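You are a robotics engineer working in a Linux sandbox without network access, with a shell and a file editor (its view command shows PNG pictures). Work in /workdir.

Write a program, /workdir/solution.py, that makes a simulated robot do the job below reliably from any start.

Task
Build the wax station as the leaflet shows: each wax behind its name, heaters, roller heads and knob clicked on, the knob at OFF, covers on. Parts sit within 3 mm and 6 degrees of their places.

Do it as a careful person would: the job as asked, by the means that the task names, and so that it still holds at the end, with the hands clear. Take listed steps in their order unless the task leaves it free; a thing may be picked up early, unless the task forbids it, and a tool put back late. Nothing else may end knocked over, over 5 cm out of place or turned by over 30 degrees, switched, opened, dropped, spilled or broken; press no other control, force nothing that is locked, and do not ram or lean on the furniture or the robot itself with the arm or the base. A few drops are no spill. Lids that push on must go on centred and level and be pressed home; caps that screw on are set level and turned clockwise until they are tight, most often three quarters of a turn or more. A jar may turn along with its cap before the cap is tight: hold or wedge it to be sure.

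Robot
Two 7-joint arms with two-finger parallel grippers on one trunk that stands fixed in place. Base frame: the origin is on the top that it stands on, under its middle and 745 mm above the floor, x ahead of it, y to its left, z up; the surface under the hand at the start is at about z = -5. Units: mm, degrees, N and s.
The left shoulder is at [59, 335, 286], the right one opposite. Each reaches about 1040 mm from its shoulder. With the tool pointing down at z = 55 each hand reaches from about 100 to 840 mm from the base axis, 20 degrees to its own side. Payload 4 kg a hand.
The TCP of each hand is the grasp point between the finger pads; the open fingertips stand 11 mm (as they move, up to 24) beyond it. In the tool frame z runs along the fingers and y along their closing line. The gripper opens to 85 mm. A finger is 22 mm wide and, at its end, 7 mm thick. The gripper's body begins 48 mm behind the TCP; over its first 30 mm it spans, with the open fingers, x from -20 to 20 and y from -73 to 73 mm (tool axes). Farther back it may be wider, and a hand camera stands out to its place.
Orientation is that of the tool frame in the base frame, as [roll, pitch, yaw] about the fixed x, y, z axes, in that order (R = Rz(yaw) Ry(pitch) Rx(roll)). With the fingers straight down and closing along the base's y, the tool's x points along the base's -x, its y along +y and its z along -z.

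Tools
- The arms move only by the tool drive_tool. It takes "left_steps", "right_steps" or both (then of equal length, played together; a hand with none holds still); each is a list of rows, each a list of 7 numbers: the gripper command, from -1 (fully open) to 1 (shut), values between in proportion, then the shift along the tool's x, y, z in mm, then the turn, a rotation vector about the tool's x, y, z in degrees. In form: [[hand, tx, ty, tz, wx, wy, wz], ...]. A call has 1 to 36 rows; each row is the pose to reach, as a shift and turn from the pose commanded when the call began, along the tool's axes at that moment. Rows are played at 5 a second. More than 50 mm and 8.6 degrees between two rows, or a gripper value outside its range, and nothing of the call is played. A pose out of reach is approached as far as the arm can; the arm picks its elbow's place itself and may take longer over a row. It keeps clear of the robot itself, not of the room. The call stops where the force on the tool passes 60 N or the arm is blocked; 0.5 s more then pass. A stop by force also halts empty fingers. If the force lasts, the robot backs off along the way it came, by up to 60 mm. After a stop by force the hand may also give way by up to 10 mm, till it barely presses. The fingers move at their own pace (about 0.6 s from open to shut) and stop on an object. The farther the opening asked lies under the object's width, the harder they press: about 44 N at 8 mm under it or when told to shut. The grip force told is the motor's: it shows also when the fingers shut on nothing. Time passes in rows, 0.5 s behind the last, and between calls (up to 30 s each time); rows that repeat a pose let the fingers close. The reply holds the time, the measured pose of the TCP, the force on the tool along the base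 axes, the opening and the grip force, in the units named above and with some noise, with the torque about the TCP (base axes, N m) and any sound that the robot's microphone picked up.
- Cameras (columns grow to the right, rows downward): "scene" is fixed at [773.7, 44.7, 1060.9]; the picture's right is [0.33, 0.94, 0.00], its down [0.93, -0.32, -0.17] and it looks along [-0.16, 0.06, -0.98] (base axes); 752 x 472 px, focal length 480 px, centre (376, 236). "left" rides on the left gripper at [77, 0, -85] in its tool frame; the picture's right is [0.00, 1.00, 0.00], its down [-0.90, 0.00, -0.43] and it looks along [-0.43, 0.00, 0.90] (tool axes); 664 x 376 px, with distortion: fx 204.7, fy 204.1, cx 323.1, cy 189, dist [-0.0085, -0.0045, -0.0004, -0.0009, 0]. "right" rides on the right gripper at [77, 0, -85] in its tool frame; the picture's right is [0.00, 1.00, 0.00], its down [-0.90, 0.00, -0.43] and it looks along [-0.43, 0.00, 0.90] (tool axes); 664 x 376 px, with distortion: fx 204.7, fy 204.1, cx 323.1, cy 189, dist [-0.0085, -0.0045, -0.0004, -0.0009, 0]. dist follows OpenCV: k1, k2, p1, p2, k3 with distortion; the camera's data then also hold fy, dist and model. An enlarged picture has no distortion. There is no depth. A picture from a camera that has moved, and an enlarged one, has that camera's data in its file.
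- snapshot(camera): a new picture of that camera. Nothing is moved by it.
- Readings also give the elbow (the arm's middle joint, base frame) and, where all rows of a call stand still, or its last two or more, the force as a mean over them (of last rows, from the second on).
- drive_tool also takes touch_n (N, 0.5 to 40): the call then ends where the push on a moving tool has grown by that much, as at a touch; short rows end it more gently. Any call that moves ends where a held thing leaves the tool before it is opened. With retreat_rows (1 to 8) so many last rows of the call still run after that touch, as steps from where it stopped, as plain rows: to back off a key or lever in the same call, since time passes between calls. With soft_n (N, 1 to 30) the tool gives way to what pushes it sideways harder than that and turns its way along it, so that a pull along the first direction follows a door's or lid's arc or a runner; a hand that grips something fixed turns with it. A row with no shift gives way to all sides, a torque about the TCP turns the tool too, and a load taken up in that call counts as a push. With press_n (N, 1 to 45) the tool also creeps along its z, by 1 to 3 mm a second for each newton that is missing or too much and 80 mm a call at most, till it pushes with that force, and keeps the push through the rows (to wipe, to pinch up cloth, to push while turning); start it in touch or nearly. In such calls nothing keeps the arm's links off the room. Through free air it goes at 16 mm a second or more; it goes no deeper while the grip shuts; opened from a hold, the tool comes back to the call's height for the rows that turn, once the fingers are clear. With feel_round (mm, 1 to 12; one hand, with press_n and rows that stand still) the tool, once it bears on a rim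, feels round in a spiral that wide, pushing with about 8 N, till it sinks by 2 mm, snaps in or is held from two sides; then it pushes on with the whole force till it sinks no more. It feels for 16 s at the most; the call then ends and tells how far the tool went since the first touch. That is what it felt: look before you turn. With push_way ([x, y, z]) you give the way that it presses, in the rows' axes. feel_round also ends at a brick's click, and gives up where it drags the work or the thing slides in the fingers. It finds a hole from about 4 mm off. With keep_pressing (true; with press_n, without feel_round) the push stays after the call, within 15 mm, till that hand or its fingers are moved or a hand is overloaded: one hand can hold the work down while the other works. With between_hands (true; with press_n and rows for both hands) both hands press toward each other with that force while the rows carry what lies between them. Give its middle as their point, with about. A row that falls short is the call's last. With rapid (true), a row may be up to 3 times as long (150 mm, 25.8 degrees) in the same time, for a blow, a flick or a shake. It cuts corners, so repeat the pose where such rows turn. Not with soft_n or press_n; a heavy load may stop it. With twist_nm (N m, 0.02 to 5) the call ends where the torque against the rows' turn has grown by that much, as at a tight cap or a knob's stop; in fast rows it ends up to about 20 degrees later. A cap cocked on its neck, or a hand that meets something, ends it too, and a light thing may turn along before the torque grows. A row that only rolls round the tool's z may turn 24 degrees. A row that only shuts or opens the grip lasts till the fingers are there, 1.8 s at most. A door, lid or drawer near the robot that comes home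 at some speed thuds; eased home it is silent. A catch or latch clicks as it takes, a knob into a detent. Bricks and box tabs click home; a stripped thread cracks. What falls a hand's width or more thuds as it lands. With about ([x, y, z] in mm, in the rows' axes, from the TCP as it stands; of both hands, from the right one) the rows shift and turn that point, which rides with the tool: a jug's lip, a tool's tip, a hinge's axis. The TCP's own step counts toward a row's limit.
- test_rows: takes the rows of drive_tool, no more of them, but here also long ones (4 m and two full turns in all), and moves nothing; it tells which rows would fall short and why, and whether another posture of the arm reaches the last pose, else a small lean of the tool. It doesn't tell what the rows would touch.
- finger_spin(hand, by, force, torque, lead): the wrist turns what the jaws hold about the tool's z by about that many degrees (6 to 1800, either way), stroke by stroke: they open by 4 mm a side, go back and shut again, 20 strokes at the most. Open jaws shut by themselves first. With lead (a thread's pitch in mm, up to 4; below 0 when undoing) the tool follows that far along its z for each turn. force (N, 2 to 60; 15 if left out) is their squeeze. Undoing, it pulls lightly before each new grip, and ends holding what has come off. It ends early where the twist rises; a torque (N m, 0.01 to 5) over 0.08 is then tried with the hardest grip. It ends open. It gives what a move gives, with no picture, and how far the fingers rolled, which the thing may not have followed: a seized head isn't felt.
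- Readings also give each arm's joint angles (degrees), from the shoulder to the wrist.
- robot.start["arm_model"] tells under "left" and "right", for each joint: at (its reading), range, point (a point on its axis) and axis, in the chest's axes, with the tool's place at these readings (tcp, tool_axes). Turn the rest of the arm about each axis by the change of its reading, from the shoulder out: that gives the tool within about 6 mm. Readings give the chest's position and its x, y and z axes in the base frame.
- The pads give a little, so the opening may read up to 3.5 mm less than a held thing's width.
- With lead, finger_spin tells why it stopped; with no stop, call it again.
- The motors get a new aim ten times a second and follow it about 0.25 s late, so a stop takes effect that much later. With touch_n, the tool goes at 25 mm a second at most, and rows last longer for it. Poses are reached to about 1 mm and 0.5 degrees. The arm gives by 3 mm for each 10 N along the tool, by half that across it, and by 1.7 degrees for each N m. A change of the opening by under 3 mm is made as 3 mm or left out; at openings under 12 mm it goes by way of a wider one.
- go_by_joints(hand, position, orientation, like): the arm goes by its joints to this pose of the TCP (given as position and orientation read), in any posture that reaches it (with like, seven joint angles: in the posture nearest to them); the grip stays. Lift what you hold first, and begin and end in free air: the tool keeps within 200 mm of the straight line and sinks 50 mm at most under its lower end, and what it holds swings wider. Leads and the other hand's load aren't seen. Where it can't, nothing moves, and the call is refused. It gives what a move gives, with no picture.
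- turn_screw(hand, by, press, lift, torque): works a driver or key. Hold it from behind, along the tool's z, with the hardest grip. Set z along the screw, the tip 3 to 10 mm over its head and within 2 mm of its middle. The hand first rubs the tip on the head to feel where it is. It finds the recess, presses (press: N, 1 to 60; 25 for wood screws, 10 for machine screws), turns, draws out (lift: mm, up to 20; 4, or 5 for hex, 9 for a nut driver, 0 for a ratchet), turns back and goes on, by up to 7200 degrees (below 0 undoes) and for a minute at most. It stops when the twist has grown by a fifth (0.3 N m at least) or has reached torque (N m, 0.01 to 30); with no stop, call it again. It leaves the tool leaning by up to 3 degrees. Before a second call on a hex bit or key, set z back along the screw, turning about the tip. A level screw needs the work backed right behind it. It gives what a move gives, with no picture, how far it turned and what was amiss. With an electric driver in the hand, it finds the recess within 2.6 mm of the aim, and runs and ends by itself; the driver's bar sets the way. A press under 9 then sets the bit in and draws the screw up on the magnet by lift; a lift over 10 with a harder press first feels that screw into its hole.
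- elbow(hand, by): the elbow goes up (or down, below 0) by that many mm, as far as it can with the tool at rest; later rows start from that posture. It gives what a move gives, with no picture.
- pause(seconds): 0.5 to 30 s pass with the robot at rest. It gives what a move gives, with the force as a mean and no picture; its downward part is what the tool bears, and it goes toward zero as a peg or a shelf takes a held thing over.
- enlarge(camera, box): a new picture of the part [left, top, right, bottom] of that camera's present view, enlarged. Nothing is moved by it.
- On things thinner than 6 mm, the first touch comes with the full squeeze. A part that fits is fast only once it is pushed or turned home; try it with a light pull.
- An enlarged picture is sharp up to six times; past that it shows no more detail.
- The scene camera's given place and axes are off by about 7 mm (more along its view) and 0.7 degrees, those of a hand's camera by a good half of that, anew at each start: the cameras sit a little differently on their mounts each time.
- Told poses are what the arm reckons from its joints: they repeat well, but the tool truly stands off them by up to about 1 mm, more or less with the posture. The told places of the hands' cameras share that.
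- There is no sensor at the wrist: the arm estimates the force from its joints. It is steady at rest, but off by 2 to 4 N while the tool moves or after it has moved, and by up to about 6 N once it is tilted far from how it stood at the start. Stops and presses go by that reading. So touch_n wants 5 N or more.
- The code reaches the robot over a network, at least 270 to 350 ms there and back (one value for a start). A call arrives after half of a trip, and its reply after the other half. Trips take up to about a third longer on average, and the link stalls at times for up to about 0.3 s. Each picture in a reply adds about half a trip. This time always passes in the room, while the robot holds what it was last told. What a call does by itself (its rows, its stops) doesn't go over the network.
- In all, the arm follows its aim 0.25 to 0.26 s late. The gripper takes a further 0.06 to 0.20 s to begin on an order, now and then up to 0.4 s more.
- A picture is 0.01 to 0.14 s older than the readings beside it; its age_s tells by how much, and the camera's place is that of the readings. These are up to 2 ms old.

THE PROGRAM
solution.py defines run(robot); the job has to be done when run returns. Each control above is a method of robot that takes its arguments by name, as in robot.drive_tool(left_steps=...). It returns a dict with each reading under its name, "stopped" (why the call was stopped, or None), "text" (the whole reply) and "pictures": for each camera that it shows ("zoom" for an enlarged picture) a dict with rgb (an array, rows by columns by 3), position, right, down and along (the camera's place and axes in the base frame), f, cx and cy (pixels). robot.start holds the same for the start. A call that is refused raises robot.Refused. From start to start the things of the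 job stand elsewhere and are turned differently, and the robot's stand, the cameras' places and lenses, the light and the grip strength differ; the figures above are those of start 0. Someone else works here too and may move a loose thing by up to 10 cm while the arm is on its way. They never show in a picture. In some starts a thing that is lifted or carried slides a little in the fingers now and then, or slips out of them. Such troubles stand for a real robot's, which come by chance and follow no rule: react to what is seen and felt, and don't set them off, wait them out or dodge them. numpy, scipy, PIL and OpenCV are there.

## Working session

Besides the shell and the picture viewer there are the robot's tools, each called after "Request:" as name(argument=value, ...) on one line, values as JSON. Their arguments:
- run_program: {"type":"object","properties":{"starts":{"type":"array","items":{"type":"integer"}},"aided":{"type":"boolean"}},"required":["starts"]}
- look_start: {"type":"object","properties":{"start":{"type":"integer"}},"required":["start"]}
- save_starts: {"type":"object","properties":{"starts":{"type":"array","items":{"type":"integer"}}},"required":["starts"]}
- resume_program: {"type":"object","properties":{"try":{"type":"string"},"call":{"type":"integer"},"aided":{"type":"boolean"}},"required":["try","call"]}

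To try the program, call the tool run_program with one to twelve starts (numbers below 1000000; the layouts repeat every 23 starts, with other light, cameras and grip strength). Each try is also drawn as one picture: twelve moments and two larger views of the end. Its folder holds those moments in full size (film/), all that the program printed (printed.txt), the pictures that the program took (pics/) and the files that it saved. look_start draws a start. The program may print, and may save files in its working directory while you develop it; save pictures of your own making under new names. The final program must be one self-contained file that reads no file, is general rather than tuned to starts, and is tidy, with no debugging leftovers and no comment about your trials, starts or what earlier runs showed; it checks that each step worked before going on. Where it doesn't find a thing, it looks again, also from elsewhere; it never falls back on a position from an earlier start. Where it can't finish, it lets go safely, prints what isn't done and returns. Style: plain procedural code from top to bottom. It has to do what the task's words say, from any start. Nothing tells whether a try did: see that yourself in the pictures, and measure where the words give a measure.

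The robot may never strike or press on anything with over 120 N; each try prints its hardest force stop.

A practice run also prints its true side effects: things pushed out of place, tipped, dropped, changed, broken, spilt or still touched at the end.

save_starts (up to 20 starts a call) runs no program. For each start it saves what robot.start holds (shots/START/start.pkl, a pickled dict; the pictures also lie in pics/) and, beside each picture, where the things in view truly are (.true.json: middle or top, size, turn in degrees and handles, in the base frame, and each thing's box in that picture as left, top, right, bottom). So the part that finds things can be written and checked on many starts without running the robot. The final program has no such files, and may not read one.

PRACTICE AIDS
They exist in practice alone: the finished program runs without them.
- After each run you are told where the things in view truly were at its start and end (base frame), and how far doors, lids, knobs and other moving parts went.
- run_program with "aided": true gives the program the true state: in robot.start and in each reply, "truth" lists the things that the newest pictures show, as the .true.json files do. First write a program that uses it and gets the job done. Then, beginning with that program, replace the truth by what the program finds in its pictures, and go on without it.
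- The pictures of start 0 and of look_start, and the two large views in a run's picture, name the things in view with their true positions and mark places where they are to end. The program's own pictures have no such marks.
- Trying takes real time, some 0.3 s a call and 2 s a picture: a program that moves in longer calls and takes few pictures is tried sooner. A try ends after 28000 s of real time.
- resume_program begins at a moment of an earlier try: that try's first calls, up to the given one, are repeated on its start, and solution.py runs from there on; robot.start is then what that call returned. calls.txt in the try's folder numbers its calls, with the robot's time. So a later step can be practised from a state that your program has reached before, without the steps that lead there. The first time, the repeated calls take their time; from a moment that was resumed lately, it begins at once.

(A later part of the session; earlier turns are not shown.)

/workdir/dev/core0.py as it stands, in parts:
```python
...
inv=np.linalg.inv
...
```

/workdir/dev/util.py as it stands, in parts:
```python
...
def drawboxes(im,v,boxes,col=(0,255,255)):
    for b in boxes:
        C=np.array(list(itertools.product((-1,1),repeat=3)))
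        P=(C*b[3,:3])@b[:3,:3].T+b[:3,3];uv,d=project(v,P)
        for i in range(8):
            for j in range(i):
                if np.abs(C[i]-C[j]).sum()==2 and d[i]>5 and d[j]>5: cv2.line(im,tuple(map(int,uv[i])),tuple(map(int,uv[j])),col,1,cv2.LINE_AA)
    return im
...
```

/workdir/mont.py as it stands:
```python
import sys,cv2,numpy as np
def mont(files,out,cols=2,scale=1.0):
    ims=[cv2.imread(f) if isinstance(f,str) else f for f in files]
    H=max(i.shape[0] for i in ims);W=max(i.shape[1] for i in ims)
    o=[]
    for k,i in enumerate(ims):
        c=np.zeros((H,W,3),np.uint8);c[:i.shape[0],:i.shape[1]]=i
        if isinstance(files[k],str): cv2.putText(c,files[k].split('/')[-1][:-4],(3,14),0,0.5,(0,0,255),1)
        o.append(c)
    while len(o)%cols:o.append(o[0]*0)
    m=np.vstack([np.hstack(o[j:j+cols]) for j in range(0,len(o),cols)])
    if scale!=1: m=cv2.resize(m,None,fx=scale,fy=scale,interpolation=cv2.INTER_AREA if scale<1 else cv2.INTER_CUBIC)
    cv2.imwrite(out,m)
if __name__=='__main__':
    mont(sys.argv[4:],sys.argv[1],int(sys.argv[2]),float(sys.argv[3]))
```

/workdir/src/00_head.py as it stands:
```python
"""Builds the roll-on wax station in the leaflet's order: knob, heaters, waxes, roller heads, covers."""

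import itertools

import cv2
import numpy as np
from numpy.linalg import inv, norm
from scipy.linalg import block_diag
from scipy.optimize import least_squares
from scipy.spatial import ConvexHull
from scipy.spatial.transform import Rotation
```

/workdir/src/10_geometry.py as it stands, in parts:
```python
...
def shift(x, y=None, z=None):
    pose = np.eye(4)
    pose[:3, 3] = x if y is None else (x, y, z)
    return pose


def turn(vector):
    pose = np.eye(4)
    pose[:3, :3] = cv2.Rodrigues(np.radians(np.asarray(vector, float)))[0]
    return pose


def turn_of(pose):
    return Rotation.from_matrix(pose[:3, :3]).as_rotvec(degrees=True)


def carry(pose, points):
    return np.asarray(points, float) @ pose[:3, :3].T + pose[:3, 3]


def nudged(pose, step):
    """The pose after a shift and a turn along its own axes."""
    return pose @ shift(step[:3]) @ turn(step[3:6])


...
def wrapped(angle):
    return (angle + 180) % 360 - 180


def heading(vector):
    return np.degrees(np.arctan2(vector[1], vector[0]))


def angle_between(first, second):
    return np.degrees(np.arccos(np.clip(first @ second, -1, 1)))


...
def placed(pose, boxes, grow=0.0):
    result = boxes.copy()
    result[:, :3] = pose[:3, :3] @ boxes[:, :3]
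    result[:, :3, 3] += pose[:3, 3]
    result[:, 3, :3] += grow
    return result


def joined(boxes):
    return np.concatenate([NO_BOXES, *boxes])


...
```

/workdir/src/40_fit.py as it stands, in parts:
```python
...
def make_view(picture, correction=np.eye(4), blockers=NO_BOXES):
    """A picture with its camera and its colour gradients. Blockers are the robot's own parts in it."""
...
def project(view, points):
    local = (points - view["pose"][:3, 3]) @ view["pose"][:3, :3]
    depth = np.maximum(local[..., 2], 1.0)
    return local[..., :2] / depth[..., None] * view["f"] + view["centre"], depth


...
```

View /workdir/pics/a.png

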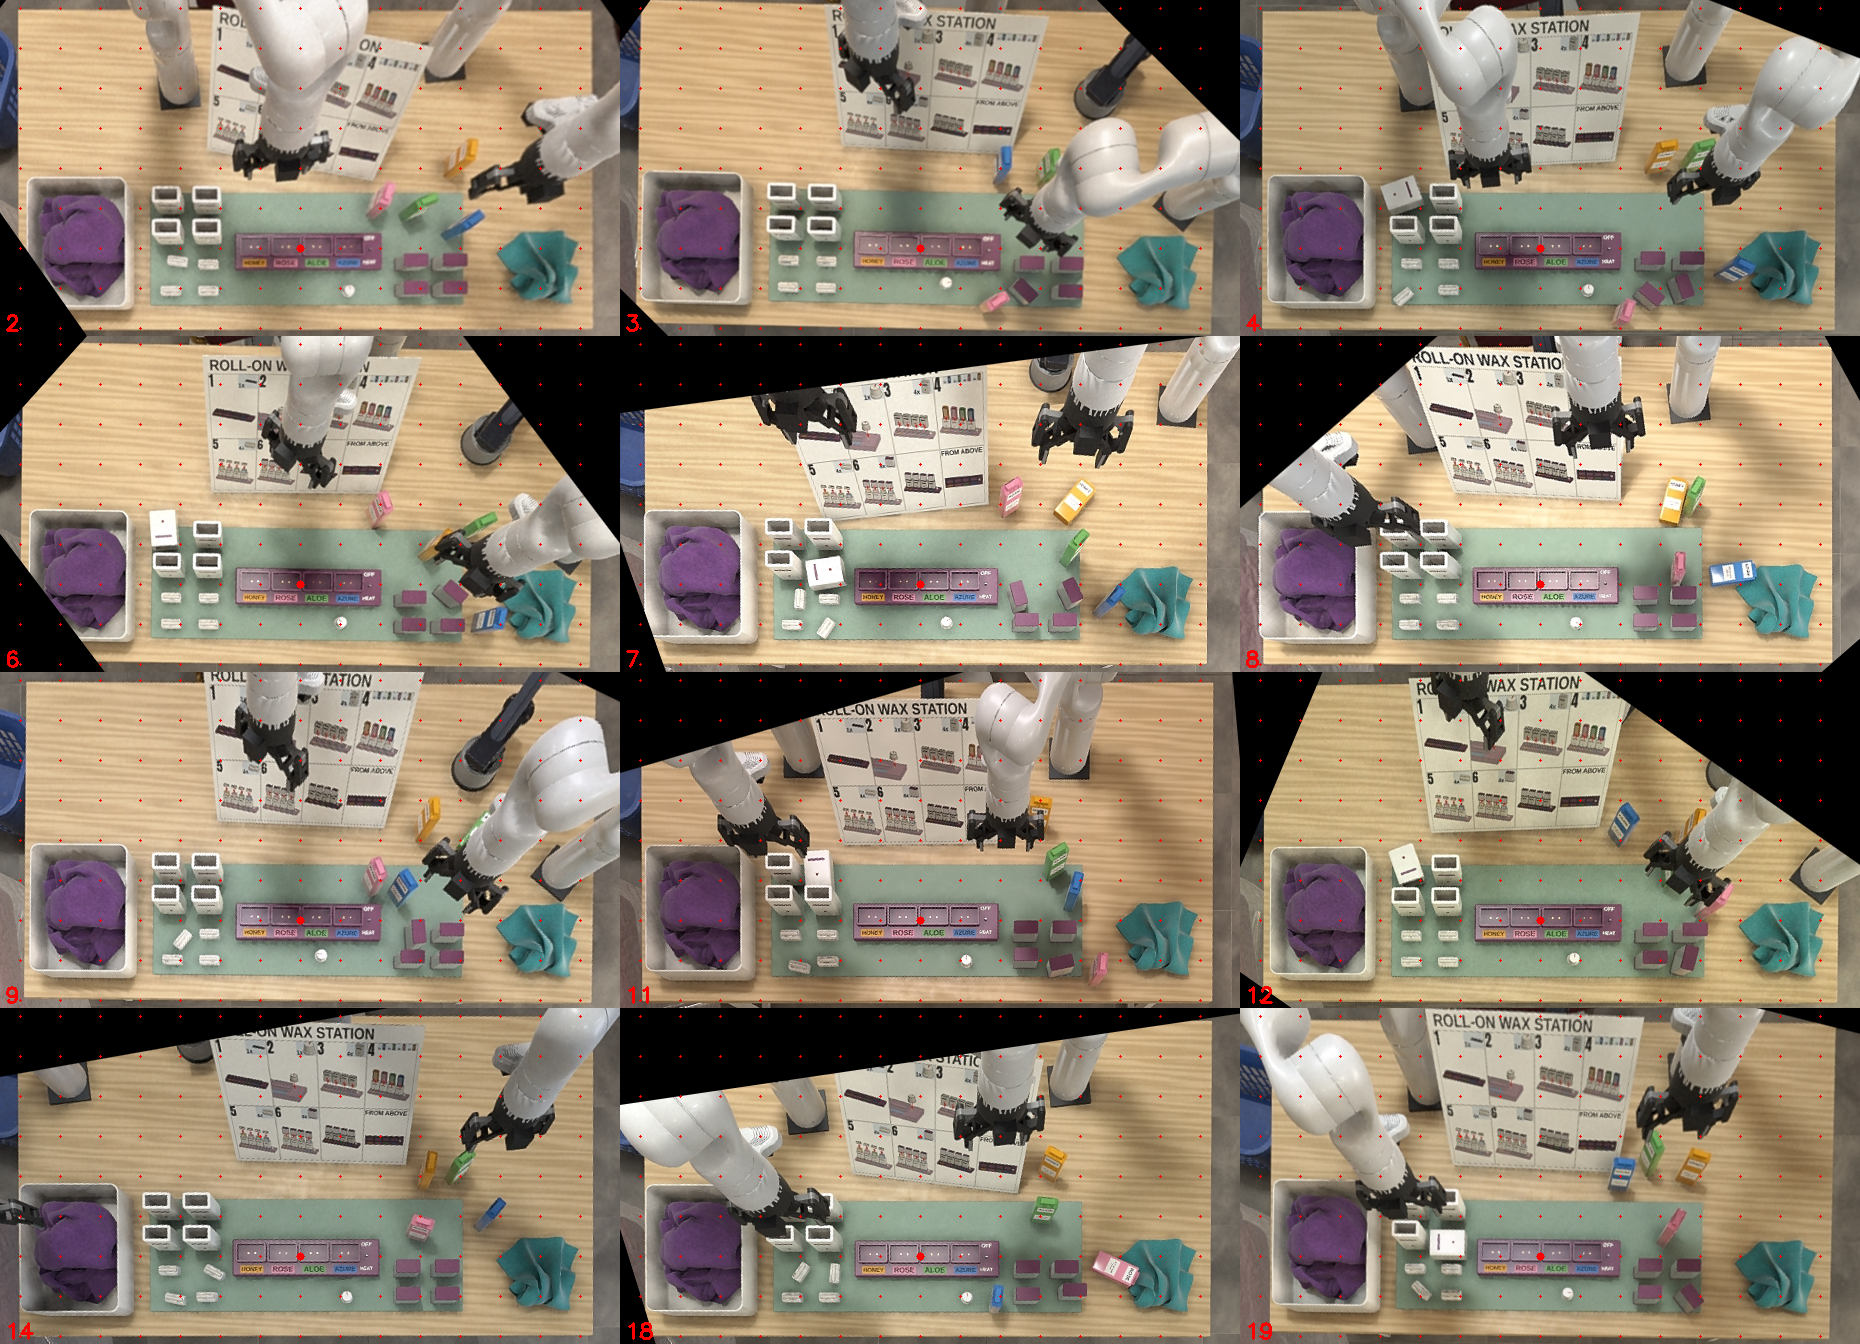

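```bash
cd /workdir; rm pics/a.png; cat > dev/m_leaf.py <<'E'
exec(open('dev/util.py').read())
D=pickle.load(open('dev/docks.pkl','rb'))
pts={19:[(190,57),(380,28),None,(222,173)],15:[None,(621,153),(536,278),(422,172)],21:[None,(629,104),(529,272),(402,165)],9:[(179,93),(352,36),(376,145),(235,195)],13:[(141,82),(316,0),(358,102),None],16:[(63,188),(241,49),(321,143),(180,271)]}
V={i:make_view(pickle.load(open(f'shots/{i}/start.pkl','rb'))['pictures']['scene']) for i in pts}
def res(x):
    W,H,a=x[:3];r=[]
    for k,(i,c) in enumerate(pts.items()):
        T=D[i]@shift(x[3+3*k],x[4+3*k],-28)@turn([0,0,x[5+3*k]])@turn([-a,0,0])
        u=project(V[i],carry(T,[(-W/2,0,H),(W/2,0,H),(W/2,0,0),(-W/2,0,0)]))[0]
        r+=[u[j]-c[j] for j in range(4) if c[j]]
    return np.ravel(r)
s=least_squares(res,[450,300,25]+[0,220,0]*len(pts));print(s.x.reshape(-1,3),s.fun.std())
E
python3 dev/m_leaf.py
cat > dev/m_arm.py <<'E'
exec(open('dev/util.py').read())
def fk(M,q):
    T=shift(0,0,285.8);P=[];A=[]
    for p,a,d in zip(np.array(M['point']),np.array(M['axis']),np.array(q)-M['at']):
        P.append(carry(T,p));A.append(T[:3,:3]@a);T=T@shift(p)@turn(a*d)@shift(-p)
    E=shift(M['tcp']);E[:3,:3]=Rotation.from_matrix(np.array(M['tool_axes']).T).as_matrix()
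    return T@E,np.array(P),np.array(A)
moves=[]
for run in ('005','006','007'):
    L=pickle.load(open(glob.glob(f'runs/{run}*/log.pkl')[0],'rb'));AM=L[0][2]['arm_model'];prev=L[0][2]
    for n,kw,r in L[1:]:
        if n=='drive_tool' and not r['stopped'] and len(kw)==1:
            h=list(kw)[0][:-6];q0=np.array(prev[h+'_joint angles']);q1=np.array(r[h+'_joint angles'])
            if abs(q1-q0).max()>10 and max(abs(q0[6]),abs(q1[6]))<172 and max(abs(q0[5]),abs(q1[5]))<115: moves.append((AM[h],q0,q1,np.array(kw[h+'_steps'])))
        if 'left_position' in r: prev=r
def sim(M,q0,rows,w,k=0):
    q=q0.copy();T0=fk(M,q)[0]
    for row in rows:
        G=nudged(T0,row[1:])
        for it in range(2):
            T,P,A=fk(M,q);J=np.r_[np.cross(A,T[:3,3]-P).T/300,A.T];e=np.r_[(G-T)[:3,3]/300,np.radians(turn_of(G@inv(T)))]
            Jw=J*w;q+=np.degrees(Jw.T@np.linalg.solve(J@Jw.T+1e-3*np.eye(6),e))
    return q
def res(x): return np.concatenate([fk(M,sim(M,q0,rows,np.exp(np.r_[x,0])))[1][3]-fk(M,q1)[1][3] for M,q0,q1,rows in moves])
print(len(moves),norm(res(np.zeros(6)).reshape(-1,3),axis=1).round())
print(np.array([norm(fk(M,q0)[1][3]-fk(M,q1)[1][3]) for M,q0,q1,rows in moves]).round())
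E
python3 dev/m_arm.py
```

```text
[[ 414.31  302.72   28.38]
 [ -20.67  214.25   -5.13]
 [  30.78  207.17    3.62]
 [ -28.58  215.82    3.48]
 [   0.1   239.87   -3.06]
 [  48.1   221.84   -5.16]
 [-103.41  212.38   -7.86]] 3.647576095605656
63 [ 2.  4. 11.  2.  1.  2.  3.  0.  1.  0.  2.  2.  2.  2.  2.  1.  2.  2.  5.  2.  3.  1. 19. 10.  0.  1.  3. 10.  4.  4.  1.  0.  2.  2.  2.  4.  3.  2.  1.  2.  1.  1.
  2.  1.  2.  1.  1.  4.  9.  1.  2.  2.  3.  3.  2.  5.  0.  0.  1.  1.  3. 11.  5.]
[139. 126. 151. 113. 200. 217.  62.  84. 129. 118. 107. 324. 187.  94.  73.  58. 197. 209. 240. 306. 113.  67. 383. 365.  67.  44. 230.  74.  99. 280. 171. 305.  63.
 212. 237.  62. 167. 196.  94. 179. 119. 105. 102. 292.  52.  75. 157.  89.  97. 173.  32.  74. 113. 116.  70.  75. 150.  74.  47.  85. 274.  14. 400.]
```

```bash
cd /workdir
cat > src/50_body.py <<'E'
# ----------------------------------------------------------------------------------------------
# The robot's body: where its links are, and what it can reach.
# ----------------------------------------------------------------------------------------------

HANDS = ("left", "right")
OTHER = dict(left="right", right="left")
SHOULDERS = dict(left=np.array([60.0, 330.0, 286.0]), right=np.array([60.0, -330.0, 286.0]))
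UPPER_ARM, FOREARM, WRIST_TO_TCP = 420.8, 314.3, 309.5
JOINT_LIMITS = np.array([(-175, 175), (-126, 126), (-175, 175), (2, 145), (-175, 175), (-117, 117), (-175, 175)])
FINGERS_DOWN = np.diag([-1.0, 1.0, -1.0, 1.0])
CAMERA_MOUNT = shift(77, 0, -85) @ turn([0, -25.5, 0]) @ turn([0, 0, 90])


def tool_at(position, yaw, lean=(0, 0, 0)):
    return shift(position) @ turn(lean) @ turn([0, 0, yaw]) @ FINGERS_DOWN


def lean_and_yaw(hand, tool):
    """The tool's lean from straight down, and its yaw counted so that the last joint never wraps."""
    axis = np.cross(-Z, tool[:3, 2])
    lean = axis / (norm(axis) + 1e-12) * angle_between(-Z, tool[:3, 2])
    inward = heading(carry(tool, -WRIST_TO_TCP * Z) - SHOULDERS[hand]) + 180
    return lean, inward + wrapped(heading((turn(-lean) @ tool @ FINGERS_DOWN)[:3, 0]) - inward)


def fingertip(width):
    """How far the fingertips stand beyond the TCP at this opening."""
    return np.sqrt(57.5 ** 2 - (width / 2 - 5.6) ** 2) - 33


def bar(start, end, half_x, half_y, overhang=0.0, side=X):
    """A box along the line from start to end."""
    pose = shift(start)
    length = norm(np.subtract(end, start))
    pose[:3, 2] = np.subtract(end, start) / length
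    pose[:3, 1] = np.cross(pose[:3, 2], side) / norm(np.cross(pose[:3, 2], side))
    pose[:3, 0] = np.cross(pose[:3, 1], pose[:3, 2])
    return box((-half_x, -half_y, -overhang), (half_x, half_y, length + overhang), pose)


@functools.lru_cache(None)
def hand_boxes(width):
    """The hand in the tool frame; the two pads come first."""
    y, tip = width / 2, fingertip(width)
    knuckle = tip - 44.5
    boxes = [box((-11, s * y, tip - 37.5), (11, s * (y + 7.5), tip)) for s in (1, -1)]
    for s in (1, -1):
        boxes += [box((-8, s * (y + 5), knuckle), (8, s * (y + 14), tip - 17)),
                  box((-13.5, s * (y + 2), knuckle - 12), (13.5, s * (y + 31), knuckle + 3)),
                  bar((0, s * (y + 7.6), knuckle), (0, s * 13.2, -77.5), 19.5, 5.5, 5.5),
                  bar((0, s * (y + 25.6), knuckle - 6.5), (0, s * 62, -104 + 1.6 * tip), 13.5, 7, 6)]
    boxes += [box((-20, -68, -92), (20, 68, -63)),
              box((-38, -26, -150), (38, 26, -72)), box((-26, -44, -150), (26, 44, -72)),
              box((30, -24, -135), (101, 24, -74)),
              box((-46, -30, -350), (46, 30, -150)), box((-30, -46, -350), (30, 46, -150)),
              box((-82, -48, -200), (-30, 48, -145))]
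    return joined(boxes)


def arm_boxes(shoulder, elbow, wrist):
    across = np.cross(elbow - shoulder, wrist - elbow)
    return joined([bar(shoulder, elbow, 52, 44, 40, across), bar(elbow, wrist, 52, 42, 40, across)])


def robot_boxes(reading, hand):
    tool = tool_pose(reading, hand)
    return joined([placed(tool, hand_boxes(round(reading[hand + "_width"]))),
                   arm_boxes(SHOULDERS[hand], np.array(reading[hand + "_elbow"]), carry(tool, -WRIST_TO_TCP * Z))])


def tool_pose(reading, hand):
    pose = shift(reading[hand + "_position"])
    pose[:3, :3] = Rotation.from_euler("xyz", reading[hand + "_orientation"], degrees=True).as_matrix()
    return pose


def posture(hand, tool):
    """With the elbow up: the degrees left to the nearest joint limit or singular posture, and the links."""
    shoulder, wrist = SHOULDERS[hand], tool[:3, 3] - WRIST_TO_TCP * tool[:3, 2]
    span = norm(wrist - shoulder)
    if not 260 < span < 730 or norm((wrist - shoulder)[:2]) < 150:
        return -1.0, None
    out = (wrist - shoulder) / span
    up = (Z - out * out[2]) / norm(Z - out * out[2])
    along = (UPPER_ARM ** 2 - FOREARM ** 2 + span ** 2) / (2 * span)
    elbow = shoulder + along * out + np.sqrt(UPPER_ARM ** 2 - along ** 2) * up
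    fore, across = (wrist - elbow) / FOREARM, np.array([out[1], -out[0], 0]) / norm(out[:2])
    local = np.array([np.cross(across, fore), across, fore]) @ tool[:3, :3]
    roll = heading(-local[:, 2])
    bend = np.degrees(np.arccos(np.clip(local[2, 2], -1, 1)))
    twist = wrapped(heading((local[0, 0] + local[1, 1], local[1, 0] - local[0, 1])) - roll)
    crook = angle_between((elbow - shoulder) / UPPER_ARM, fore)
    spare = min(125 - abs(roll), bend - 12, 115 - bend, 170 - abs(twist), crook - 14, 145 - crook,
                165 - abs(heading(out)))
    return spare, (shoulder, elbow, wrist)


def forward(model, joints):
    """The tool's pose and each joint's point and axis at these joint angles."""
    pose, points, axes = shift(0, 0, SHOULDERS["left"][2]), [], []
    for point, axis, change in zip(np.array(model["point"]), np.array(model["axis"]), joints - model["at"]):
        points.append(carry(pose, point))
        axes.append(pose[:3, :3] @ axis)
        pose = pose @ shift(point) @ turn(axis * change) @ shift(-point)
    tool = shift(model["tcp"])
    tool[:3, :3] = np.array(model["tool_axes"]).T
    return pose @ tool, np.array(points), np.array(axes)


def followed(model, joints, tool):
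    """The joint angles after the least joint motion that brings the tool to this nearby pose."""
    for _ in range(2):
        now, points, axes = forward(model, joints)
        slope = np.r_[np.cross(axes, now[:3, 3] - points).T / 300, axes.T]
        miss = np.r_[(tool - now)[:3, 3] / 300, np.radians(turn_of(tool @ inv(now)))]
        joints = joints + np.degrees(slope.T @ np.linalg.solve(slope @ slope.T + 1e-3 * np.eye(6), miss))
    return joints


E
sed -i 's/^import itertools/import functools\nimport itertools/' src/00_head.py
cat > dev/m_body.py <<'E'
exec(open('dev/util.py').read())
ims=[]
for i,h in ((15,'left'),(21,'left'),(7,'left'),(14,'left'),(2,'left'),(13,'right')):
    st=pickle.load(open(f'shots/{i}/start.pkl','rb'));p=dict(st['pictures']['scene'])
    u=project(make_view(p),carry(tool_pose(st,h),[0,0,-120]))[0].astype(int);x0=np.clip(u[0]-110,0,532);y0=np.clip(u[1]-90,0,292)
    p.update(rgb=cv2.resize(p['rgb'][y0:y0+180,x0:x0+220],None,fx=3,fy=3,interpolation=cv2.INTER_CUBIC),f=p['f']*3,cx=(p['cx']-x0)*3,cy=(p['cy']-y0)*3)
    v=make_view(p);ims.append(drawboxes((255*(v['rgb'][...,::-1]/255)**.6).astype('u1'),v,robot_boxes(st,h),(0,0,255)))
    print(posture(h,tool_pose(st,h))[0],st[h+'_joint angles'])
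mont(ims,'pics/a.png',3,1)
E
python3 dev/m_body.py
```

```text
11.470023942368755 [-10.2, 15.1, -40.8, 92.0, 10.1, 76.6, 148.2]
6.9498056157024735 [-40.1, 34.2, -95.9, 91.9, 33.9, 91.7, 124.2]
21.884089234996168 [33.2, 30.0, -12.7, 57.1, 6.3, 93.4, 136.1]
22.69995401461776 [-11.4, 27.0, 34.9, 77.8, -15.2, 79.8, -134.1]
2.5427436339107317 [-27.5, 33.8, -69.0, 83.1, 31.5, 84.4, 138.9]
-0.5614980043847027 [-34.9, 37.2, -74.9, 92.1, 36.5, 79.2, 135.7]
```

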